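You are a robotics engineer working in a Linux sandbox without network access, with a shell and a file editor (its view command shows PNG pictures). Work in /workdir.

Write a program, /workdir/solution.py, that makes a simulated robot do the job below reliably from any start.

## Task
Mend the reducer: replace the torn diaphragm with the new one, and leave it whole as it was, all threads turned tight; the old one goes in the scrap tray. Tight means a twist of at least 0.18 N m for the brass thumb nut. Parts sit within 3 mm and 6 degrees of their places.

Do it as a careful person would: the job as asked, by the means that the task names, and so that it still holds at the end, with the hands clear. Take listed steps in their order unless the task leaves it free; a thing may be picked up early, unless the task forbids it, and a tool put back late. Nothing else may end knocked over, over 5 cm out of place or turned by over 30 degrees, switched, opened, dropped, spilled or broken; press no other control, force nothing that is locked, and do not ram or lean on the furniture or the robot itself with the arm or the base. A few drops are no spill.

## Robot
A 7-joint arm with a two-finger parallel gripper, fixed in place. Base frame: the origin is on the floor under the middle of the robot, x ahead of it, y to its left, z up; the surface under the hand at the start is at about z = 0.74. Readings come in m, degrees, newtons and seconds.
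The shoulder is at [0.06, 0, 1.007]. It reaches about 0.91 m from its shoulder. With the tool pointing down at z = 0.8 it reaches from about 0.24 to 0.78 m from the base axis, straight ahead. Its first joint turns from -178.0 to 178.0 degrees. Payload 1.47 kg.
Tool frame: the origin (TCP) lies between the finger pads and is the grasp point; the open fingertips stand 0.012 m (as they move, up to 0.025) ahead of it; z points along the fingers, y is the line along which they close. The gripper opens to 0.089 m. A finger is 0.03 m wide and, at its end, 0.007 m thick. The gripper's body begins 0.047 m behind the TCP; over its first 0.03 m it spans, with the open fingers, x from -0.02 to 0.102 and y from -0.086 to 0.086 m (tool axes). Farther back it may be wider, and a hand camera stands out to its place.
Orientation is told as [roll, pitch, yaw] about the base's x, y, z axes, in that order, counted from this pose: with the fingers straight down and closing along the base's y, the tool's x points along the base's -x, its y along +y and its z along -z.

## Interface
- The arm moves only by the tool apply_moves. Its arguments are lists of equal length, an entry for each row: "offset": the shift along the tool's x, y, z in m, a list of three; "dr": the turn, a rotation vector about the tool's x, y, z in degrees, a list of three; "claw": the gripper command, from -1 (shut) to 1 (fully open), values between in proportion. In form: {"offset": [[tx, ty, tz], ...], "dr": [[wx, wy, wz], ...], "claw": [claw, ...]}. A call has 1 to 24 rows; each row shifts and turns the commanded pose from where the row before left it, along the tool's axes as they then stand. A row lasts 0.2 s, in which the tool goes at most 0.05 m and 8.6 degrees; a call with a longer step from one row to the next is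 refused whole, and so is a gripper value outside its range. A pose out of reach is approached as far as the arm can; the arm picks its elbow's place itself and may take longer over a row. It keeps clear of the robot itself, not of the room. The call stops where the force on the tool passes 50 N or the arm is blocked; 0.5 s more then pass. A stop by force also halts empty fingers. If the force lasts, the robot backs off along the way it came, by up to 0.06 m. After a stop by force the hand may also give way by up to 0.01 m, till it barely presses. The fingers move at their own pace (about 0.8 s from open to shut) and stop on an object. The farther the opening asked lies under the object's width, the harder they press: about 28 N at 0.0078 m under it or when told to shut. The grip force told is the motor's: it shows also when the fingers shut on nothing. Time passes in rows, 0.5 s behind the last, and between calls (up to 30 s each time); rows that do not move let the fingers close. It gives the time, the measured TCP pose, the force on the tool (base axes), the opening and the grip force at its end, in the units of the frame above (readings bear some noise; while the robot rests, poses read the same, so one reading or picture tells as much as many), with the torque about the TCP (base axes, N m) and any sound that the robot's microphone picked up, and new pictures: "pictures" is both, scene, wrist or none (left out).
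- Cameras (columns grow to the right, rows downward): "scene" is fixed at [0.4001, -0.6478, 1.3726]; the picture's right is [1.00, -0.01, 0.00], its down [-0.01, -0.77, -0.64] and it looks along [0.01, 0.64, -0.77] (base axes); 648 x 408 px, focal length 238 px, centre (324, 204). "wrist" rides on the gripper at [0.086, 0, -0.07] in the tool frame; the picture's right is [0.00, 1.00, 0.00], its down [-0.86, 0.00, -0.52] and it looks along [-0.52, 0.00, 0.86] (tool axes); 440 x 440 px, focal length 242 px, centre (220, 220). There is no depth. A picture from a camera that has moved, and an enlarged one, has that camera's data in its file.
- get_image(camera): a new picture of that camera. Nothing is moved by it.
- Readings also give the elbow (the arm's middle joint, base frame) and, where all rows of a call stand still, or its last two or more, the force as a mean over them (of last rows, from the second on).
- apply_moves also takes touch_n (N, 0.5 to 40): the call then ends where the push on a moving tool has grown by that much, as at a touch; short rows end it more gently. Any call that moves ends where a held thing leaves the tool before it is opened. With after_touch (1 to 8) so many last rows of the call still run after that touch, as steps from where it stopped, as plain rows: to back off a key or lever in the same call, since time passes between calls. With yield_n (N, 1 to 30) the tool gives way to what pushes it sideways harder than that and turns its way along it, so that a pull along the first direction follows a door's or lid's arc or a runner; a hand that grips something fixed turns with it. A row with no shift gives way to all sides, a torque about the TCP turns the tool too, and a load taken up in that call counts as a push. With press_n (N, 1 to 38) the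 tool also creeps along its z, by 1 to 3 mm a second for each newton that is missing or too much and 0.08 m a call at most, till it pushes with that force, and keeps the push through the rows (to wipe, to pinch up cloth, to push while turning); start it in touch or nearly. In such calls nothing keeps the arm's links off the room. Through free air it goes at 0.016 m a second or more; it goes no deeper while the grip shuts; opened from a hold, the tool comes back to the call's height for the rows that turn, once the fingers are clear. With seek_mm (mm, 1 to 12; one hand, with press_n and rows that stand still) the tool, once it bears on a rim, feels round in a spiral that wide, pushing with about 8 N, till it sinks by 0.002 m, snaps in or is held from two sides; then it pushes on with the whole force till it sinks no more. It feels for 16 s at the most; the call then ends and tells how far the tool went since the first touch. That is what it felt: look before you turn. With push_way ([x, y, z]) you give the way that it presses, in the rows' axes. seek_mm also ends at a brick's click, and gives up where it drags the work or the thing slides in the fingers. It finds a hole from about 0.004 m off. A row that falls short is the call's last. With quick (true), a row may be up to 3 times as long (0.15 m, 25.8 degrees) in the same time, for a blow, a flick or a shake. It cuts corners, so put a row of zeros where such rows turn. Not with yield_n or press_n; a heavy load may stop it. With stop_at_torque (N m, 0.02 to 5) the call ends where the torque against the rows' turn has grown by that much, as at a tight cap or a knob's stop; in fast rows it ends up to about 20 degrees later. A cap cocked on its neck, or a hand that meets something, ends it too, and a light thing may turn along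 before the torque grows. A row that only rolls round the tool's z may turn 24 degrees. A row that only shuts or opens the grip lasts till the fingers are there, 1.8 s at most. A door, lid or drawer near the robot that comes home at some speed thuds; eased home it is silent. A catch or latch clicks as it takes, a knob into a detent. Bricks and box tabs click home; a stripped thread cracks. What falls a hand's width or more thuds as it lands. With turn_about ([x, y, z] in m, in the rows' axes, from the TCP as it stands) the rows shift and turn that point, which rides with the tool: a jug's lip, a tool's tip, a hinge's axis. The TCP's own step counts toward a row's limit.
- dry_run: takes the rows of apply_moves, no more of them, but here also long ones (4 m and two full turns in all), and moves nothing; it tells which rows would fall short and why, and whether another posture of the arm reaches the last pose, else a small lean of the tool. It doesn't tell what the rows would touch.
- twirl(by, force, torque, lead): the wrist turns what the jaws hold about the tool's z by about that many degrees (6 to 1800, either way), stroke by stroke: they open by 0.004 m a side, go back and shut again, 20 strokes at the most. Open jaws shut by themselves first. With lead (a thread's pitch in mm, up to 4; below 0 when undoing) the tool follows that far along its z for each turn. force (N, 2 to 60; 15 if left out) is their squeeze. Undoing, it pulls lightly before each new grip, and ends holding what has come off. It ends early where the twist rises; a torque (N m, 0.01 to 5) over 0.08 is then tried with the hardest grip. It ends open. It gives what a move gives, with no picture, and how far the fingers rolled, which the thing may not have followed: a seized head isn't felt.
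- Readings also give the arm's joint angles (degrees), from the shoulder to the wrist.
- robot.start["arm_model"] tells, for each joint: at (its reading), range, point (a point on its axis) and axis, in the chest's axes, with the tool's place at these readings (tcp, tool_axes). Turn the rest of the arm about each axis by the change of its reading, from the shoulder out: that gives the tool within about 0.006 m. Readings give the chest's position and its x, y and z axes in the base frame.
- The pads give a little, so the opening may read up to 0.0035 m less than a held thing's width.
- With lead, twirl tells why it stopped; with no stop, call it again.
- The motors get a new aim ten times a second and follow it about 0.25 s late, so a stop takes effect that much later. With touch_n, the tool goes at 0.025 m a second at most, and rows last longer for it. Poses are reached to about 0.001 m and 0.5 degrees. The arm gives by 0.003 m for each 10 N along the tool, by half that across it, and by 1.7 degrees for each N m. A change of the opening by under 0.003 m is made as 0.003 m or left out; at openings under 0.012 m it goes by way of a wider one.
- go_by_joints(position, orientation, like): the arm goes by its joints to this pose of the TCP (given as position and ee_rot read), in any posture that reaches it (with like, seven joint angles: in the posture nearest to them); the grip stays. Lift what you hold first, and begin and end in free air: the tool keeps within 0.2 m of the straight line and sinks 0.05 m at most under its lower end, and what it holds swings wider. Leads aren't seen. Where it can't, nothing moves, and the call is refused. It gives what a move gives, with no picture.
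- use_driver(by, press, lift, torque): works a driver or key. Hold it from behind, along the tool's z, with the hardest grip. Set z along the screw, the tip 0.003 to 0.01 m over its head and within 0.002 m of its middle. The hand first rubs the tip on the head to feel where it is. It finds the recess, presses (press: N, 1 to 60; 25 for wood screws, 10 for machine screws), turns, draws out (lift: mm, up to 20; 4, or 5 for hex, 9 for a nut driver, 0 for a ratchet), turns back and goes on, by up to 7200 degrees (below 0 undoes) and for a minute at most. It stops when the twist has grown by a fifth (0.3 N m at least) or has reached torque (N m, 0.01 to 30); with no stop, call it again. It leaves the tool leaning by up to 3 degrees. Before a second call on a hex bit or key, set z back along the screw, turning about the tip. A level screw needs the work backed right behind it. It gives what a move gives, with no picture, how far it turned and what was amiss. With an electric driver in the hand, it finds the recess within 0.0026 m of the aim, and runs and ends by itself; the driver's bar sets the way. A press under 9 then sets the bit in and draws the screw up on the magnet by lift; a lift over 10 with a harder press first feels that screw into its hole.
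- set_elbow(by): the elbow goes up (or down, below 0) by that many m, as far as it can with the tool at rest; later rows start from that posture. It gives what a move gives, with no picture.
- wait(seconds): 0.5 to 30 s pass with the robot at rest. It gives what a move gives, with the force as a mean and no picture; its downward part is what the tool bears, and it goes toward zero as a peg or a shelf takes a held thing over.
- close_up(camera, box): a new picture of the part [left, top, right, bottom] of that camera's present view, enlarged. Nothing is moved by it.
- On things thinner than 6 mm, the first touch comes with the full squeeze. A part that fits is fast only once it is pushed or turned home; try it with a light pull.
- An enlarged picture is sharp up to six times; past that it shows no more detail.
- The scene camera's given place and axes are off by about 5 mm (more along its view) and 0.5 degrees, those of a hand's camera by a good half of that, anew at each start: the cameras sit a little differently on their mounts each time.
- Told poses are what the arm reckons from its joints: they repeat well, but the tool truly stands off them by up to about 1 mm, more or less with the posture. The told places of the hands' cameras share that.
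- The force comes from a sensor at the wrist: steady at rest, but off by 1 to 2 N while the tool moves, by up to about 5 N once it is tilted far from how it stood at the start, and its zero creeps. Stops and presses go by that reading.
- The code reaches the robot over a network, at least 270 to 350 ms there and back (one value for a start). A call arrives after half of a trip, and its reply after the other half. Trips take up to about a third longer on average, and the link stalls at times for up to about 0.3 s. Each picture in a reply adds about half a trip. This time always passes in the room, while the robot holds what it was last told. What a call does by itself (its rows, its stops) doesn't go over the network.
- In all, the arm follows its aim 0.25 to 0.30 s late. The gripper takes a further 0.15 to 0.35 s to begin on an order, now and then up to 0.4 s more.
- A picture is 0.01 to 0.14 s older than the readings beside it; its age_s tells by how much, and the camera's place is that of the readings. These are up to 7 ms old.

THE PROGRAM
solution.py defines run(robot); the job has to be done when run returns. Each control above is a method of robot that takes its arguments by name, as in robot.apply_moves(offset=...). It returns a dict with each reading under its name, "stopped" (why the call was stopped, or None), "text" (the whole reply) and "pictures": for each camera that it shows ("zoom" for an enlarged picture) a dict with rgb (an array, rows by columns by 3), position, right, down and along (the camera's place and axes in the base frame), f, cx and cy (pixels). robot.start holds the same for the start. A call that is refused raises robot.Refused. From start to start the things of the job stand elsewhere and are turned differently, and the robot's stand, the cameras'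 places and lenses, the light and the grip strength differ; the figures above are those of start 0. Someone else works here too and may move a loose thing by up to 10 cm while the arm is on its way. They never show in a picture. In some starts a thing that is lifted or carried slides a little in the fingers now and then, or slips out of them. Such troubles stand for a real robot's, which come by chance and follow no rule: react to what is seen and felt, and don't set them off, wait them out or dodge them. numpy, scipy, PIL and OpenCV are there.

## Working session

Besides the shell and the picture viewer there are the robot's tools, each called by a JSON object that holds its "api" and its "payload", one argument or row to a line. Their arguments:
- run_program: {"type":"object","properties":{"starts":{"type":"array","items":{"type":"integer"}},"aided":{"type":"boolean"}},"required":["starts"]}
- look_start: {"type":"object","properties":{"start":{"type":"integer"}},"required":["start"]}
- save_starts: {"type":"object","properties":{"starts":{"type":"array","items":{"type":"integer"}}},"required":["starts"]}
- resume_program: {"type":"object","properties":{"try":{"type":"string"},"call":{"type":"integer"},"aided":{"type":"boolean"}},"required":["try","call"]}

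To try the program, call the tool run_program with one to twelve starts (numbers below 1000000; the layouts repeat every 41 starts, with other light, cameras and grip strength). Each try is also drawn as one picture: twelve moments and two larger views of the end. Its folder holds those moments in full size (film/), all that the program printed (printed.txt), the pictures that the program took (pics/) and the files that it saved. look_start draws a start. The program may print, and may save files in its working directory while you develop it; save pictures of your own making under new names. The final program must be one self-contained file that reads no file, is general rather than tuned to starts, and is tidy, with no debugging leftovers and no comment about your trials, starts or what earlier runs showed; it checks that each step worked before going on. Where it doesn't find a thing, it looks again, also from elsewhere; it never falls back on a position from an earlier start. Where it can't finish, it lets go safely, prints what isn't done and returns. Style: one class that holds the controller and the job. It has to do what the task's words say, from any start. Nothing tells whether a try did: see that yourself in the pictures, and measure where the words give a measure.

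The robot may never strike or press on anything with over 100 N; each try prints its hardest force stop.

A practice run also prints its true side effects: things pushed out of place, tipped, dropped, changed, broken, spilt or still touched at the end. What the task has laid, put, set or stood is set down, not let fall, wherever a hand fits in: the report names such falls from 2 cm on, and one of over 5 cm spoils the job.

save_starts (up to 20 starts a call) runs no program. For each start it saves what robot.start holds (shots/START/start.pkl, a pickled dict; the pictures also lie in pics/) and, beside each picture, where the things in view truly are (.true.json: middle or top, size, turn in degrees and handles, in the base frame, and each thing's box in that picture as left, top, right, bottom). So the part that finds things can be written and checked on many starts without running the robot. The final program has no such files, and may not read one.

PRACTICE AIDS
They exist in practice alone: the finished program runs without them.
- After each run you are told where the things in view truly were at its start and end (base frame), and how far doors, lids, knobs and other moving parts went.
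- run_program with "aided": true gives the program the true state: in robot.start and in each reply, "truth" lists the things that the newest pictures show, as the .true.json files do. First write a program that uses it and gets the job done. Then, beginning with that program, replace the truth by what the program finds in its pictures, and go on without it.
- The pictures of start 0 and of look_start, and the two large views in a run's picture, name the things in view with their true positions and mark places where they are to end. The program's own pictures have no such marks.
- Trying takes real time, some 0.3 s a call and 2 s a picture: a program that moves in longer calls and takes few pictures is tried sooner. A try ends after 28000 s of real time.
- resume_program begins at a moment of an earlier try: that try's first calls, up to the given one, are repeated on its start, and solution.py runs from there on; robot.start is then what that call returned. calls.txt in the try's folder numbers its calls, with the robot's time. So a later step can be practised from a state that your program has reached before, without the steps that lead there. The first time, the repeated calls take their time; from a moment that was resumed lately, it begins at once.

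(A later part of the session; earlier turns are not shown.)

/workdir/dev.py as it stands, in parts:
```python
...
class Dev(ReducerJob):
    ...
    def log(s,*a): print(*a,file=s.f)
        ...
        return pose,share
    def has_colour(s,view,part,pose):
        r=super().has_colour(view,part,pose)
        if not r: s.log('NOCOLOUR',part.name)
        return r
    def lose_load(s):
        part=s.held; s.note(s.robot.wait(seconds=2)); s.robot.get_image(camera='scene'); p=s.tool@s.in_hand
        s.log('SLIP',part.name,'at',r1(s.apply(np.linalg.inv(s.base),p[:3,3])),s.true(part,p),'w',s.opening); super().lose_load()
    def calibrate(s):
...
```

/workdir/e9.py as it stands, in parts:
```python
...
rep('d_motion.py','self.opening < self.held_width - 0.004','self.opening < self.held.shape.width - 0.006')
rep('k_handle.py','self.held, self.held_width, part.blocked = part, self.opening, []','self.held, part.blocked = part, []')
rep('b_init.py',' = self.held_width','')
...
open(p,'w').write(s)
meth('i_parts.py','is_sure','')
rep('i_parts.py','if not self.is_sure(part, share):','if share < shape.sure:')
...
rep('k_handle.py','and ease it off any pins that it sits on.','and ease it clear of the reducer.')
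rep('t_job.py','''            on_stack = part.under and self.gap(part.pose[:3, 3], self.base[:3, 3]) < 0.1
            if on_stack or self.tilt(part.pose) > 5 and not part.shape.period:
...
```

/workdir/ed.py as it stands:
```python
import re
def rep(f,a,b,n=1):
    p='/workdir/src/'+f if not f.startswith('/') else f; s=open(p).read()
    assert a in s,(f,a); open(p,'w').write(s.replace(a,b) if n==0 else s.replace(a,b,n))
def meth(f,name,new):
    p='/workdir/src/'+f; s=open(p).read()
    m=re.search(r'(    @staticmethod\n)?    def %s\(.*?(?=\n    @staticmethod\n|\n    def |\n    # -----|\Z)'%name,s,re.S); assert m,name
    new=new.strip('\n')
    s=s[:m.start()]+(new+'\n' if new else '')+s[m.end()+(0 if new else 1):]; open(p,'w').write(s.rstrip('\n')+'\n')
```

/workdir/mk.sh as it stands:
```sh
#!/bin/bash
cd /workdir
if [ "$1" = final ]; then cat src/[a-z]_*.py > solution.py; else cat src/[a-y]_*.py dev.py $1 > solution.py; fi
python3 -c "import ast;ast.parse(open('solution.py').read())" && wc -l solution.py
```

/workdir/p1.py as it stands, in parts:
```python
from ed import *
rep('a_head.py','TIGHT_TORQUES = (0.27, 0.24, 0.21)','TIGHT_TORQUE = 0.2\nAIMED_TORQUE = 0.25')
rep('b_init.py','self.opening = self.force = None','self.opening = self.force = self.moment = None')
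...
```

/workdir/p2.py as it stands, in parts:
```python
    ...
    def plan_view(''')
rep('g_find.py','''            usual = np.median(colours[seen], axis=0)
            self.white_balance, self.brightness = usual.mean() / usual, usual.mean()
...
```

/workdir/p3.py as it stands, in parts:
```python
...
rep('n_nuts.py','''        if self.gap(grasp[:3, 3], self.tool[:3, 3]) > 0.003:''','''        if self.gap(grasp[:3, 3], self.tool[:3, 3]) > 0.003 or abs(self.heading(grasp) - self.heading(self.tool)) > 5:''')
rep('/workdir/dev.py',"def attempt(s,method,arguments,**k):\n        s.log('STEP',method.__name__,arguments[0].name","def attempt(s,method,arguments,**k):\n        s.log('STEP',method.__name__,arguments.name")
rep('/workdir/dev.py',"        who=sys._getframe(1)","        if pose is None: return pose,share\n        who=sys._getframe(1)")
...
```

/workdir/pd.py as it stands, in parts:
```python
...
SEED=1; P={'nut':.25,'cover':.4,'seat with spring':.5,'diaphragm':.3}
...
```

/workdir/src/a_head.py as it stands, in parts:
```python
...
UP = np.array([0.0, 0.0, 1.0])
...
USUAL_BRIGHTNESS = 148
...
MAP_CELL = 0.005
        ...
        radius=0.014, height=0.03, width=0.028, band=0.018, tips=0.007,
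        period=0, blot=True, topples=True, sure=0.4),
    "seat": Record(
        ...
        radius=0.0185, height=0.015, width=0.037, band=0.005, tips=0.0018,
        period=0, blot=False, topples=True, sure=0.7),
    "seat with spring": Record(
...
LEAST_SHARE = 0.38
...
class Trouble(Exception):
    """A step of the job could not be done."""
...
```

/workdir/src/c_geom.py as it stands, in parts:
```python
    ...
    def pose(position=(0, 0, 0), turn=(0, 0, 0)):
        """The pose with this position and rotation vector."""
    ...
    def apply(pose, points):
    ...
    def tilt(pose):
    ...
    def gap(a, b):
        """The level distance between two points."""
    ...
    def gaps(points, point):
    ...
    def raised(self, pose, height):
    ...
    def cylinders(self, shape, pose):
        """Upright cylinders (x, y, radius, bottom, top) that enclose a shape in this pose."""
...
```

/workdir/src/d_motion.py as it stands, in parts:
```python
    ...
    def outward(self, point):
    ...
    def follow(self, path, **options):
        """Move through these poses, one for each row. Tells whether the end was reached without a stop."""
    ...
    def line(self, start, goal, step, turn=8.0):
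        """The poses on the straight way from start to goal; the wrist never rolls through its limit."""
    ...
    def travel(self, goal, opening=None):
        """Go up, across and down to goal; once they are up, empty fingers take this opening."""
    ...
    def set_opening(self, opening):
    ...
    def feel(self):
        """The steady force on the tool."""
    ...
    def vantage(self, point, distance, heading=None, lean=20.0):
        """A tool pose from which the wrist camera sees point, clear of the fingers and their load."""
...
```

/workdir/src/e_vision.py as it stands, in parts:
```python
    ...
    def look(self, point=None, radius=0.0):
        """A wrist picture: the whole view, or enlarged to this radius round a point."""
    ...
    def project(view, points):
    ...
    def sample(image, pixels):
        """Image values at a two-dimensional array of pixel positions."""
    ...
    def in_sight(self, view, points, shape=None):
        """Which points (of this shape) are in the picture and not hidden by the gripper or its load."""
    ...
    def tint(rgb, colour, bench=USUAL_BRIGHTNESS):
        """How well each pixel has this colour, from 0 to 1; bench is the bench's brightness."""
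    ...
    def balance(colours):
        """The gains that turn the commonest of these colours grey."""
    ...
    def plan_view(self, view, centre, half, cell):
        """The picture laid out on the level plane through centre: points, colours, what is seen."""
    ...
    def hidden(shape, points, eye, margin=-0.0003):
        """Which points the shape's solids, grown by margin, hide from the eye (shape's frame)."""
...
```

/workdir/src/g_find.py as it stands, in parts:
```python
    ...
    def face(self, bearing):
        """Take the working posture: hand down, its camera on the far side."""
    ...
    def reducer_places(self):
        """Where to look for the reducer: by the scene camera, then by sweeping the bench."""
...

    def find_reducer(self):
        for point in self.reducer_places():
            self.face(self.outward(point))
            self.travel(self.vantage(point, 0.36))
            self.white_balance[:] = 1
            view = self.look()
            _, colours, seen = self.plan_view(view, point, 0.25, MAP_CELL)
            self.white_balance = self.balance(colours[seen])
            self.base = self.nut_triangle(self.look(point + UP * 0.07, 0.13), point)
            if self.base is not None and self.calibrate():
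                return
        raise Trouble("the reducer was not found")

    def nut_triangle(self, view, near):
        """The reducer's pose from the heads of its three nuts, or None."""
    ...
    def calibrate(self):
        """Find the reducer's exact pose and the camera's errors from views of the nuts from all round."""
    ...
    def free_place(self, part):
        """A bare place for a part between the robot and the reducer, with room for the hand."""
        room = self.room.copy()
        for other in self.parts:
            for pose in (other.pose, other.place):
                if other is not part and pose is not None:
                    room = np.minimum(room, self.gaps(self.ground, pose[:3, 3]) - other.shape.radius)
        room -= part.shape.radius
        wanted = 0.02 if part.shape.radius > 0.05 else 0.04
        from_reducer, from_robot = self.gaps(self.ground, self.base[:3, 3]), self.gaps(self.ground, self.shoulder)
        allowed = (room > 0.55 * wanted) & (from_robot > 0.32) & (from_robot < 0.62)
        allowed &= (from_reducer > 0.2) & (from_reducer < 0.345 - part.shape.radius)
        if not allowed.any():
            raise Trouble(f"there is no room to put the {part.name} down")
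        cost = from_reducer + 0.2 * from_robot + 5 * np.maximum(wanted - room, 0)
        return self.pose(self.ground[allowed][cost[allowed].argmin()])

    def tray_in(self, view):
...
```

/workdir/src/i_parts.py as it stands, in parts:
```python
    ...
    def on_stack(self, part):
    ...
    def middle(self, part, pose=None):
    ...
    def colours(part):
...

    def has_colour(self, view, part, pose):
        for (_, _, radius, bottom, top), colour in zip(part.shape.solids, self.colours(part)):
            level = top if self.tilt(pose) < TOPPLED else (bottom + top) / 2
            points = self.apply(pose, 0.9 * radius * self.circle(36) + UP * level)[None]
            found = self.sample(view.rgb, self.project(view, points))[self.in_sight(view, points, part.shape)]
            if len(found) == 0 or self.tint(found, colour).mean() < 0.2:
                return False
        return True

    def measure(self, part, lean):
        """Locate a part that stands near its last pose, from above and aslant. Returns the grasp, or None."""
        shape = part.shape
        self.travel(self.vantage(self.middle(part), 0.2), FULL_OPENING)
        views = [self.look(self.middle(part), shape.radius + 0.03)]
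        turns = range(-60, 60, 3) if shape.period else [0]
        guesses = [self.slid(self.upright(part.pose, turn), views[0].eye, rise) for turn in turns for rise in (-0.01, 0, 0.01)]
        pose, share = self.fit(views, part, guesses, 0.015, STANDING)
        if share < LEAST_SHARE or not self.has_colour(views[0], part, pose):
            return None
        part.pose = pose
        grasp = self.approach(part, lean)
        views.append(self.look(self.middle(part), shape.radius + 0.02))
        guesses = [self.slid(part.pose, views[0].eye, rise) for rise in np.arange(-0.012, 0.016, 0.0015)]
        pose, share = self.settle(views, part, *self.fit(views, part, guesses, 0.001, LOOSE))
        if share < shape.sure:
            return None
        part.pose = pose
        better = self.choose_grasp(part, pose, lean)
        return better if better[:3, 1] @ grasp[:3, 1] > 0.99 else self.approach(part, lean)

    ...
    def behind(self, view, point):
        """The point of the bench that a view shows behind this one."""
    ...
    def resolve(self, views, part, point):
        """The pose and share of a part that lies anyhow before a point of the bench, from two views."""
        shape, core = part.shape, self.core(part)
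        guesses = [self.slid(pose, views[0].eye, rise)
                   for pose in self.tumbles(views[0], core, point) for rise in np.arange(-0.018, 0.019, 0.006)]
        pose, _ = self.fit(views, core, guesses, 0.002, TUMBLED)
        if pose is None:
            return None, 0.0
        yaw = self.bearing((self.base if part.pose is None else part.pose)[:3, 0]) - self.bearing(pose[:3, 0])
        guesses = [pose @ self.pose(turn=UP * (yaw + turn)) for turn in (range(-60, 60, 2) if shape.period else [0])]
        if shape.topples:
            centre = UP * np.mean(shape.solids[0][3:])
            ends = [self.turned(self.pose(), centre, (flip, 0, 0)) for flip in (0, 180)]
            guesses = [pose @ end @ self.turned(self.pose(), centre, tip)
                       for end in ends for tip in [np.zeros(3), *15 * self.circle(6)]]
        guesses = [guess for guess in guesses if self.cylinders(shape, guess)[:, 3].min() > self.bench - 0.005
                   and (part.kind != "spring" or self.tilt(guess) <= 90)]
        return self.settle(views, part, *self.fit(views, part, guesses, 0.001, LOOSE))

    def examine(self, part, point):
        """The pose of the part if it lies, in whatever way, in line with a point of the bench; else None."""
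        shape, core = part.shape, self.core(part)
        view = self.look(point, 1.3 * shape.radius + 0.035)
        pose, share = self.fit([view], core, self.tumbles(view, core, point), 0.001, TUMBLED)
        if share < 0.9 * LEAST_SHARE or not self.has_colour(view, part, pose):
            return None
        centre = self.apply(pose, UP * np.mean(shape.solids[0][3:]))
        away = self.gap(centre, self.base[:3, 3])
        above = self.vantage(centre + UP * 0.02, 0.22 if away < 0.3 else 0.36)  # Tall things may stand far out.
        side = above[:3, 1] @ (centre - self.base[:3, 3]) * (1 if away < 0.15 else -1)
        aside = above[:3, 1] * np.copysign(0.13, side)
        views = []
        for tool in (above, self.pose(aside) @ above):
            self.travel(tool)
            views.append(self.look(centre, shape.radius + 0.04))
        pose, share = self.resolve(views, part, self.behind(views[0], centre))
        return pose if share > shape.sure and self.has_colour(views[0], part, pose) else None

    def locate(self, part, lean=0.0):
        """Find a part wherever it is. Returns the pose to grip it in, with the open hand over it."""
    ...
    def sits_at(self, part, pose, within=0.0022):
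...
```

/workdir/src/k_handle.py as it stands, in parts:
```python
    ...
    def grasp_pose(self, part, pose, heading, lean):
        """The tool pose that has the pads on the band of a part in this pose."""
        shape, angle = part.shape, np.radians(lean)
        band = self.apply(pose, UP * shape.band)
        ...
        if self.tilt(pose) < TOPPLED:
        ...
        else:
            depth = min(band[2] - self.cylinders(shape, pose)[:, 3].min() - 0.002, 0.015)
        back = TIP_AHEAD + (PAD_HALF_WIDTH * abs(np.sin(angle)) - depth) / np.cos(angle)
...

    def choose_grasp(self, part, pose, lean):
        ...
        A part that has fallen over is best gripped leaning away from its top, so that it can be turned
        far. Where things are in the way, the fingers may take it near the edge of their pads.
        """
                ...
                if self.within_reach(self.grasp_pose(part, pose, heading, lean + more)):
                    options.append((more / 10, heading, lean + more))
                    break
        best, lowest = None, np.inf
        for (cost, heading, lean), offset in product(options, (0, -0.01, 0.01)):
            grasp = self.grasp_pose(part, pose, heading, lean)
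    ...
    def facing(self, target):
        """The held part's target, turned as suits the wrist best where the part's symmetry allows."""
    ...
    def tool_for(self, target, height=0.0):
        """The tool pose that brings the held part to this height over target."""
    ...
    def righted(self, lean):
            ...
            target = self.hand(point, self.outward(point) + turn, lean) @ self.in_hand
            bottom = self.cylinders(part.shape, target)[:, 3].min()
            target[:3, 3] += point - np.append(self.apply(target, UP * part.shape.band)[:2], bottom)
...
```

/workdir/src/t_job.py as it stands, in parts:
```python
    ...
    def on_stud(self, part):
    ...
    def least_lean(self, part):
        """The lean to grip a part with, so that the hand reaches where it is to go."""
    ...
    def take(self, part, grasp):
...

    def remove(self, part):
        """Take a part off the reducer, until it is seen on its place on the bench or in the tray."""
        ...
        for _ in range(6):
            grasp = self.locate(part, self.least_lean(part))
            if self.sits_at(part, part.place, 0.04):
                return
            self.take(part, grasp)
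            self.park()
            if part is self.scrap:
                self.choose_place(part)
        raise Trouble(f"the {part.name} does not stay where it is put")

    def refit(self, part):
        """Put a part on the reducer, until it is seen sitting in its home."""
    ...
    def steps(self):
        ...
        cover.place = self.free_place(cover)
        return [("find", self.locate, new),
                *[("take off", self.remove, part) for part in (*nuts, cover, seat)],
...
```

View /workdir/pics/a.png

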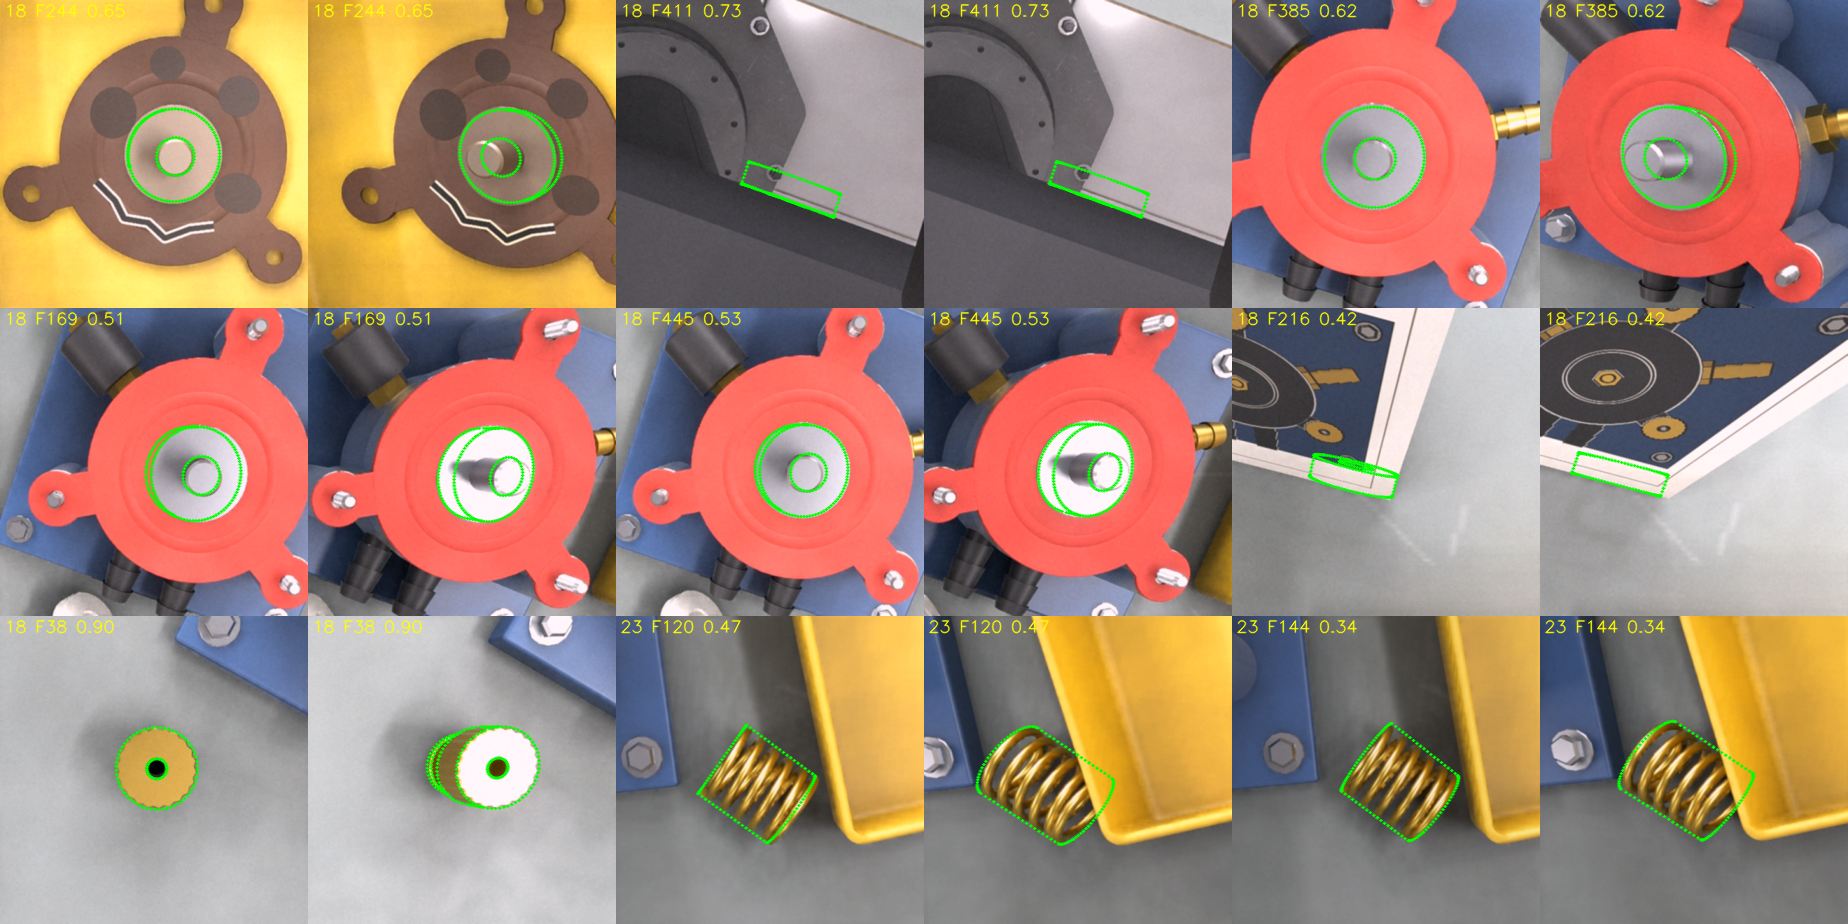

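```bash
cd /workdir && cp -r src src_v2 && cat > e1.py <<'EOF'
from ed import *
meth('i_parts.py','has_colour','''
    def has_colour(self, views, part, pose):
        """Whether the part's silhouette stands out by its colour in one of the views; another may show only glare."""
        shape, to_part = part.shape, np.linalg.inv(pose)
        steps = np.linspace(-1, 1, 50) * (np.hypot(shape.radius, shape.height / 2) + 0.006)
        for view in views:
            grid = self.middle(part, pose) + np.stack(np.meshgrid(steps, steps), axis=-1) @ view.axes[:2]
            beyond, eye = self.apply(to_part, 2 * grid - view.eye), self.apply(to_part, view.eye)
            inside, rim, near = (self.hidden(shape, beyond, eye, margin) & self.in_sight(view, grid, shape)
                                 for margin in (-0.0005, 0.0015, 0.005))
            if inside.any() and (around := near & ~rim).any():
                rgb = self.sample(view.rgb, self.project(view, grid))
                bench = max(np.median(rgb[around]), USUAL_BRIGHTNESS)
                patch = np.max([self.tint(rgb, colour, bench) for colour in self.colours(part)], axis=0)
                if patch[inside].mean() - 0.5 * patch[around].mean() > 0.3:
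                    return True
        return False

    def lowest(self, part, pose):
        return self.cylinders(part.shape, pose)[:, 3].min()

    def others(self, part):
        """The other parts whose places are known."""
        return [other for other in self.parts if other.name != part.name and other.pose is not None and not other.astray]

    def is_taken(self, part, pose):
        """Whether another part is where a small part in this pose would be, so that it was mistaken for it."""
        x, y, radius, _, top = np.transpose([self.cylinders(other.shape, other.pose)[0] for other in self.others(part)])
        over = self.gaps(np.column_stack([x, y]), self.middle(part, pose)) < radius + 0.002
        return not part.shape.period and np.any(over & (top > self.lowest(part, pose) + 0.003))
''')
rep('i_parts.py','''        if share < LEAST_SHARE or not self.has_colour(views[0], part, pose):
            return None
        part.pose = pose
        grasp''','''        if share < LEAST_SHARE:
            return None
        last, part.pose = part.pose, pose
        grasp''')
rep('i_parts.py','''        if share < shape.sure:
            return None
        part.pose = pose
        better''','''        if share < shape.sure or not self.has_colour(views, part, pose) or self.is_taken(part, pose):
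            part.pose = last
            return None
        part.pose = pose
        better''')
rep('i_parts.py','''        for other in self.parts:
            if other is not part and other.pose is not None and not other.astray and not self.on_stack(other):
                score *= self.gaps(points, self.behind(view, self.middle(other))) > 0.018
''','''        for other in self.others(part):
            if not self.on_stack(other):
                score *= self.gaps(points, self.behind(view, self.middle(other))) > 0.02
''')
rep('i_parts.py','self.cylinders(shape, guess)[:, 3].min() > self.bench','self.lowest(part, guess) > self.bench')
rep('i_parts.py','not self.has_colour(view, part, pose):\n            return None\n        centre','not self.has_colour([view], part, pose):\n            return None\n        centre')
rep('i_parts.py','''        return pose if share > shape.sure and self.has_colour(views[0], part, pose) else None
''','''        if share < shape.sure or not self.has_colour(views, part, pose) or self.is_taken(part, pose):
            return None
        return self.raised(pose, max(0.0, self.bench - self.lowest(part, pose)))
''')
rep('k_handle.py','self.cylinders(shape, pose)[:, 3].min()','self.lowest(part, pose)')
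rep('k_handle.py','self.cylinders(part.shape, target)[:, 3].min()','self.lowest(part, target)')
rep('a_head.py','topples=True, sure=0.4)','topples=True, sure=0.33)')
rep('a_head.py','topples=True, sure=0.7)','topples=True, sure=0.55)')
rep('k_handle.py','''                    options.append((more / 10, heading, lean + more))
                    break
''','''                    options.append((more / 10, heading, lean + more))
                    options += [(3 + abs(extra) / 10, heading, lean + more + extra) for extra in (12, 24, 36, -12, -24)]
                    break
''')
rep('k_handle.py','''        far. Where things are in the way, the fingers may take it near the edge of their pads.''',
'''        far. Where things are in the way, the hand may lean otherwise or grip with the edge of its pads.''')
rep('g_find.py','''        if not allowed.any():
            raise Trouble(f"there is no room to put the {part.name} down")
''','''        if not allowed.any():
            if part.place is None:
                raise Trouble(f"there is no room to put the {part.name} down")
            return part.place
''')
EOF
python3 e1.py; grep -n "is_taken" -r src
```

```text
src/i_parts.py:46:    def is_taken(self, part, pose):
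src/i_parts.py:67:        if share < shape.sure or not self.has_colour(views, part, pose) or self.is_taken(part, pose):
src/i_parts.py:159:        if share < shape.sure or not self.has_colour(views, part, pose) or self.is_taken(part, pose):
```

```bash
cd /workdir && cat > e2.py <<'EOF'
from ed import *
rep('t_job.py','''        return [("find", self.locate, new),''','''        return [("find", self.find, new),''')
rep('t_job.py','''    def remove(self, part):''','''    def find(self, part):
        self.locate(part)
        part.place = self.pose(np.append(part.pose[:2, 3], self.bench))

    def remove(self, part):''')
rep('t_job.py','''            grasp = self.locate(part, self.least_lean(part))
            if self.sits_at(part, part.home, 0.003 if part.kind == "spring" else 0.0022):
                return
            askew = part.under and self.gap(part.pose[:3, 3], self.base[:3, 3]) < 0.1
            if askew or self.tilt(part.pose) > 5 and not part.shape.period:
                self.remove(part)
                if askew:
                    self.refit(part.under)
                continue
''','''            fell = part.astray
            grasp = self.locate(part, self.least_lean(part))
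            if self.sits_at(part, part.home, 0.003 if part.kind == "spring" else 0.0022):
                return
            askew = part.under and (fell or self.gap(part.pose[:3, 3], self.base[:3, 3]) < 0.1)
            awkward = self.tilt(part.pose) > 5 or abs(self.lean(grasp) - self.least_lean(part)) > 11
            if askew or awkward and not part.shape.period and not self.on_stud(part):
                self.remove(part)
                if askew:
                    self.refit(part.under)
                continue
''')
meth('g_find.py','find_reducer','''
    def find_reducer(self):
        for point in self.reducer_places():
            self.face(self.outward(point))
            for lean in (20, 38):  # Glare may hide a nut from one direction.
                self.travel(self.vantage(point, 0.36, lean=lean))
                self.white_balance[:] = 1
                _, colours, seen = self.plan_view(self.look(), point, 0.25, MAP_CELL)
                self.white_balance = self.balance(colours[seen])
                self.base = self.nut_triangle(self.look(point + UP * 0.07, 0.13), point)
                if self.base is not None and self.calibrate():
                    return
        raise Trouble("the reducer was not found")
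''')
EOF
python3 e2.py; grep -h "^CAL" runs/02*/log.txt | head -20; grep -n "reducer_places\|def face" -A3 src/g_find.py | head -30
```

```text
CAL True [-1.7, -3.0, 5.2] [0.0, -0.0, -0.1] 0.2 base [660.1, -0.4, 739.6] r 0.600
CAL True [-1.5, -1.9, 0.5] [0.0, -0.2, -0.0] 0.0 base [660.8, -1.5, 742.5] r 0.601
CAL True [2.1, -2.5, -4.7] [0.0, 0.1, -0.0] -0.0 base [466.7, 536.8, 739.6] r 0.673
CAL True [1.9, 0.2, -0.0] [-0.1, 0.2, -0.0] 0.1 base [466.5, -466.6, 739.0] r 0.619
CAL True [-2.9, -2.2, -7.7] [-0.2, -0.0, -0.0] 0.1 base [709.7, 0.0, 739.7] r 0.650
CAL True [-1.8, -0.2, -2.3] [-0.2, -0.0, -0.0] -0.1 base [659.7, 199.2, 739.8] r 0.632
CAL True [-1.3, -1.1, -0.2] [-0.1, -0.1, -0.2] -0.0 base [660.0, 199.2, 740.1] r 0.632
CAL True [3.9, -1.8, 0.2] [-0.2, 0.4, 0.1] -0.2 base [660.8, 199.5, 740.4] r 0.633
CAL True [3.0, -3.0, 0.6] [0.2, -0.1, 0.1] 0.1 base [710.1, -1.2, 740.4] r 0.650
CAL True [-2.6, 0.5, 3.7] [-0.1, -0.3, 0.0] 0.2 base [660.1, 0.5, 740.0] r 0.600
CAL True [-1.3, -1.3, -0.0] [-0.1, -0.1, -0.1] -0.1 base [660.0, 199.2, 740.1] r 0.632
CAL True [3.9, -1.6, -0.1] [-0.2, 0.4, 0.1] -0.0 base [660.8, 199.5, 740.5] r 0.633
CAL True [2.9, -3.1, 0.8] [0.2, -0.1, 0.1] 0.1 base [710.1, -1.2, 740.3] r 0.650
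CAL True [-2.5, 0.5, 3.8] [-0.1, -0.3, 0.0] 0.1 base [660.1, 0.5, 740.1] r 0.600
CAL True [-1.4, -1.1, -0.2] [-0.1, -0.2, -0.1] 0.0 base [660.0, 199.2, 740.0] r 0.632
CAL True [2.9, -3.4, 0.9] [0.3, -0.1, 0.1] 0.1 base [710.1, -1.2, 740.1] r 0.650
CAL True [-2.7, 0.6, 3.9] [-0.1, -0.4, 0.0] 0.1 base [660.1, 0.5, 740.0] r 0.600
CAL True [-2.4, -2.4, 2.4] [0.2, -0.2, -0.2] 0.1 base [709.7, 49.6, 739.2] r 0.652
18:    def face(self, bearing):
19-        """Take the working posture: hand down, its camera on the far side."""
20-        self.take_posture(self.hand(self.apply(self.pose(self.shoulder, UP * bearing), (0.42, 0, 0.07)), bearing))
21-
22:    def reducer_places(self):
23-        """Where to look for the reducer: by the scene camera, then by sweeping the bench."""
24-        ahead = self.outward(self.tool[:3, 3])
25-        for _, point in self.reducer_candidates(self.make_view(self.robot.start["pictures"]["scene"], False)):
--
34:        for point in self.reducer_places():
35-            self.face(self.outward(point))
36-            for lean in (20, 38):  # Glare may hide a nut from one direction.
37-                self.travel(self.vantage(point, 0.36, lean=lean))
```

```bash
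cd /workdir && cat > ps.py <<'EOF'


class Stress(Dev):
    arm=0
    def carry(s,goal):
        if s.arm and s.held.name in s.names:
            corners = [s.tool, *map(s.hover, [s.tool] + s.line(s.tool, goal, 0.005, 2.6))]
            path = [tool for a, b in zip(corners, corners[1:]) for tool in s.line(a, b, 0.0051, 2.7)][2:-1:3]
            if len(path)>3:
                s.arm-=1
                w=np.array([(t@s.in_hand)[2,3]-s.bench for t in path]).clip(.002); k=s.rng.choice(len(path),p=w/w.sum())
                s.follow(path[:k+1]); c=s.claw; s.set_opening(s.opening+.008); s.feel(); s.claw=c; s.follow([s.tool]); s.log('DROP held'); s.held.grip_opening and s.lose_load()
        super().carry(goal)
    def steps(s):
        full=super().steps(); s.rng=np.random.default_rng(int(round(s.base[0,3]*20))*1000+int(round(s.base[1,3]*20))+SEED*100000)
        n0,n1,n2,old,new,seat,spring,cover=s.parts
        def arm(p): s.arm=1; s.names=[p.name]
        def lose(p):
            arm(p)
            try:
                s.take(p,s.locate(p,s.least_lean(p))); s.carry(s.tool_for(s.facing(p.home),.021))
            except Setback as e: s.log('SETBACK',e)
        if MODE=='nut':
            n=s.parts[s.rng.integers(3)]
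            return [full[0],('take off',s.remove,n)]+[('lose',lose,n),('take off',s.remove,n)]*N
        A=lambda p:('arm',arm,p)
        if MODE=='cover': return full[:4]+[A(cover),full[4],A(cover),full[11]]*N
        if MODE=='seat': return full[:5]+[A(seat),full[5],full[6],full[7],A(new),full[8]]+[A(seat),full[9],full[10]]
        if MODE=='dia': return full[:7]+[A(old),full[7]]+[A(new),full[8],('take off',s.remove,new)]*N
Dev=Stress
EOF
echo "MODE='nut'; N=8; SEED=1" > pm.py; cat ps.py pm.py > px.py; ./mk.sh px.py
cat > S.sh <<'EOF'
#!/bin/bash
# summary of a run
for d in /workdir/runs/$1_*; do echo "== $(basename $d) $(grep ^CAL $d/log.txt | sed 's/.* r /r /' | tr '\n' ' ') $(grep ^END $d/log.txt) nocol:$(grep -c NOCOL $d/log.txt) examine:$(grep -c ' examine ' $d/log.txt) low:$(grep -E '^F[0-9]+ (measure|settle|check_grip) (nut|cover|seat|spring)' $d/log.txt | grep -E 'sh 0\.[0-5]' | cut -d' ' -f1 | tr '\n' ' ')"; grep -E "^(SETBACK|SLIP|DROP|Trace)" $d/log.txt | grep -v "slipped out" | sed 's/ERR \[[^]]*\]//; s/ thumb nut//' | cut -c1-150; done
EOF
python3 - <<'EOF'
s=open('/workdir/dev.py').read()
s=s.replace("def has_colour(s,view,part,pose):\n        r=super().has_colour(view,part,pose)","def is_taken(s,part,pose):\n        r=super().is_taken(part,pose)\n        if r: s.log('TAKEN',part.name)\n        return r\n    def has_colour(s,view,part,pose):\n        r=super().has_colour(view,part,pose)")
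s=s.replace("s.log('SLIP',part.name,'at',","s.log('SLIP c%d'%s.robot.n,part.name,'at',")
open('/workdir/dev.py','w').write(s)
EOF
./mk.sh px.py
```

```text
1671 solution.py
1675 solution.py
```

{"api": "run_program", "payload": {
  "starts": [20,24,25,26],
  "aided": true
}}

```text
start 20: the program ran to its end; ended at 2801 s after 1174 calls; force stops 0; side effects: none; picture: runs/024_start20/film.png
truly, at the start (base frame, m): diaphragm middle [0.79, 0.251, 0.751], turned -42.0 degrees; reducer cover middle [0.723, 0.0, 0.827], turned -90.0 degrees; brass thumb nut middle [0.77, 0.0, 0.817], turned -90.0 degrees; brass thumb nut middle [0.68, 0.052, 0.817], turned -90.0 degrees; brass thumb nut middle [0.68, -0.052, 0.817], turned -90.0 degrees; scrap top [0.704, -0.192, 0.744], turned -84.0 degrees
truly, at the end (base frame, m): 
Trying again: the far thumb nut slipped out of the fingers.
Trying again: the far thumb nut was not found.
Trying again: the far thumb nut was not found.
Trying again: the far thumb nut was not found.
Trying again: the far thumb nut was not found.
Trying again: the far thumb nut was not found.
Stopped: the far thumb nut was not found. Not done: take off the far thumb nut, lose the far thumb nut, take off the far thumb nut, lose the far thumb nut, take off the far thumb nut, lose the far thumb nut, take off the far thumb nut, lose the far thumb nut, take off the far thumb nut, lose the far thumb nut, take off the far thumb nut, lose the far thumb nut, take off the far thumb nut.

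start 24: the program ran to its end; ended at 1725 s after 798 calls; force stops 1, the hardest at 58 N; side effects: none; picture: runs/024_start24/film.png
truly, at the start (base frame, m): diaphragm middle [0.627, 0.235, 0.751], turned 98.0 degrees; reducer cover middle [0.723, 0.05, 0.827], turned -90.0 degrees; brass thumb nut middle [0.77, 0.05, 0.817], turned -90.0 degrees; brass thumb nut middle [0.68, 0.102, 0.817], turned -90.0 degrees; brass thumb nut middle [0.68, -0.002, 0.817], turned -90.0 degrees; torn diaphragm middle [0.723, 0.05, 0.809], turned -90.0 degrees; scrap top [0.71, -0.153, 0.744], turned -103.0 degrees; scrap tray middle [0.71, -0.153, 0.757], turned -103.0 degrees
truly, at the end (base frame, m): diaphragm middle [0.627, 0.235, 0.751], turned 98.0 degrees; reducer cover middle [0.723, 0.05, 0.827], turned -90.0 degrees; brass thumb nut middle [0.77, 0.05, 0.817], turned -90.0 degrees; brass thumb nut middle [0.68, 0.102, 0.817], turned -90.0 degrees; brass thumb nut middle [0.534, 0.17, 0.752], turned -98.0 degrees; torn diaphragm middle [0.723, 0.05, 0.809], turned -90.0 degrees; scrap top [0.681, -0.126, 0.749], turned -60.0 degrees; scrap tray middle [0.681, -0.126, 0.763], turned -60.0 degrees; reducer leaflet middle [1.076, 0.013, 0.873], turned -103.0 degrees
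Trying again: the fingers missed the right thumb nut.
Trying again: the fingers missed the right thumb nut.
Trying again: the fingers missed the right thumb nut.
Trying again: the fingers missed the right thumb nut.
Trying again: the arm was stopped on its way.
Trying again: the right thumb nut slipped out of the fingers.
The diaphragm is replaced and the reducer is whole and tight.

start 25: the program ran to its end; ended at 2554 s after 1062 calls; force stops 0; side effects: rd nut on the floor; picture: runs/024_start25/film.png
truly, at the start (base frame, m): diaphragm middle [0.771, 0.195, 0.751], turned 58.0 degrees; reducer cover middle [0.673, 0.0, 0.827], turned -90.0 degrees; brass thumb nut middle [0.72, 0.0, 0.817], turned -90.0 degrees; brass thumb nut middle [0.63, 0.052, 0.817], turned -90.0 degrees; brass thumb nut middle [0.63, -0.052, 0.817], turned -90.0 degrees; torn diaphragm middle [0.673, 0.0, 0.809], turned -90.0 degrees; scrap top [0.649, -0.213, 0.744], turned -99.0 degrees; temperature sensor middle [0.64, 0.384, 0.765], turned -90.0 degrees; plunger middle [0.64, 0.422, 0.757], turned -90.0 degrees
truly, at the end (base frame, m): diaphragm middle [0.846, 0.209, 0.751], turned 59.0 degrees; reducer cover middle [0.673, 0.0, 0.827], turned -90.0 degrees; brass thumb nut middle [0.72, 0.0, 0.817], turned -90.0 degrees; brass thumb nut middle [0.63, -0.052, 0.817], turned -90.0 degrees; scrap top [0.649, -0.213, 0.744], turned -99.0 degrees; scrap tray middle [0.649, -0.213, 0.757], turned -99.0 degrees; reducer leaflet middle [1.02, -0.014, 0.873], turned -98.0 degrees
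truly, parts that move: brown carton left top flap turns from 90 (shut) to 0 (open) degrees: 0 at the start, 0 to 0 on the way, 0 at the end; brown carton front top flap turns from 90 (shut) to 0 (open) degrees: 0 at the start, 0 to 0 on the way, 0 at the end
Trying again: the left thumb nut was not found.
Trying again: the left thumb nut was not found.
Trying again: the left thumb nut was not found.
Trying again: the left thumb nut was not found.
Trying again: the left thumb nut was not found.
Stopped: the left thumb nut was not found. Not done: take off the left thumb nut, lose the left thumb nut, take off the left thumb nut, lose the left thumb nut, take off the left thumb nut, lose the left thumb nut, take off the left thumb nut, lose the left thumb nut, take off the left thumb nut, lose the left thumb nut, take off the left thumb nut, lose the left thumb nut, take off the left thumb nut, lose the left thumb nut, take off the left thumb nut.

start 26: the program ran to its end; ended at 597 s after 275 calls; force stops 0; side effects: none; picture: runs/024_start26/film.png
truly, at the start (base frame, m): diaphragm middle [0.605, -0.284, 0.751], turned 44.0 degrees; reducer cover middle [0.476, -0.476, 0.827], turned -135.0 degrees; brass thumb nut middle [0.509, -0.509, 0.817], turned -135.0 degrees; brass thumb nut middle [0.482, -0.409, 0.817], turned -135.0 degrees; brass thumb nut middle [0.409, -0.482, 0.817], turned -135.0 degrees; torn diaphragm middle [0.476, -0.476, 0.809], turned -135.0 degrees; scrap top [0.375, -0.668, 0.744], turned -120.0 degrees
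truly, at the end (base frame, m): 
Trying again: the fingers missed the right thumb nut.
Trying again: the fingers missed the right thumb nut.
Trying again: the fingers missed the right thumb nut.
Trying again: the fingers missed the right thumb nut.
Trying again: the fingers missed the right thumb nut.
Stopped: the fingers missed the right thumb nut. Not done: take off the right thumb nut, lose the right thumb nut, take off the right thumb nut, lose the right thumb nut, take off the right thumb nut, lose the right thumb nut, take off the right thumb nut, lose the right thumb nut, take off the right thumb nut, lose the right thumb nut, take off the right thumb nut, lose the right thumb nut, take off the right thumb nut.
```

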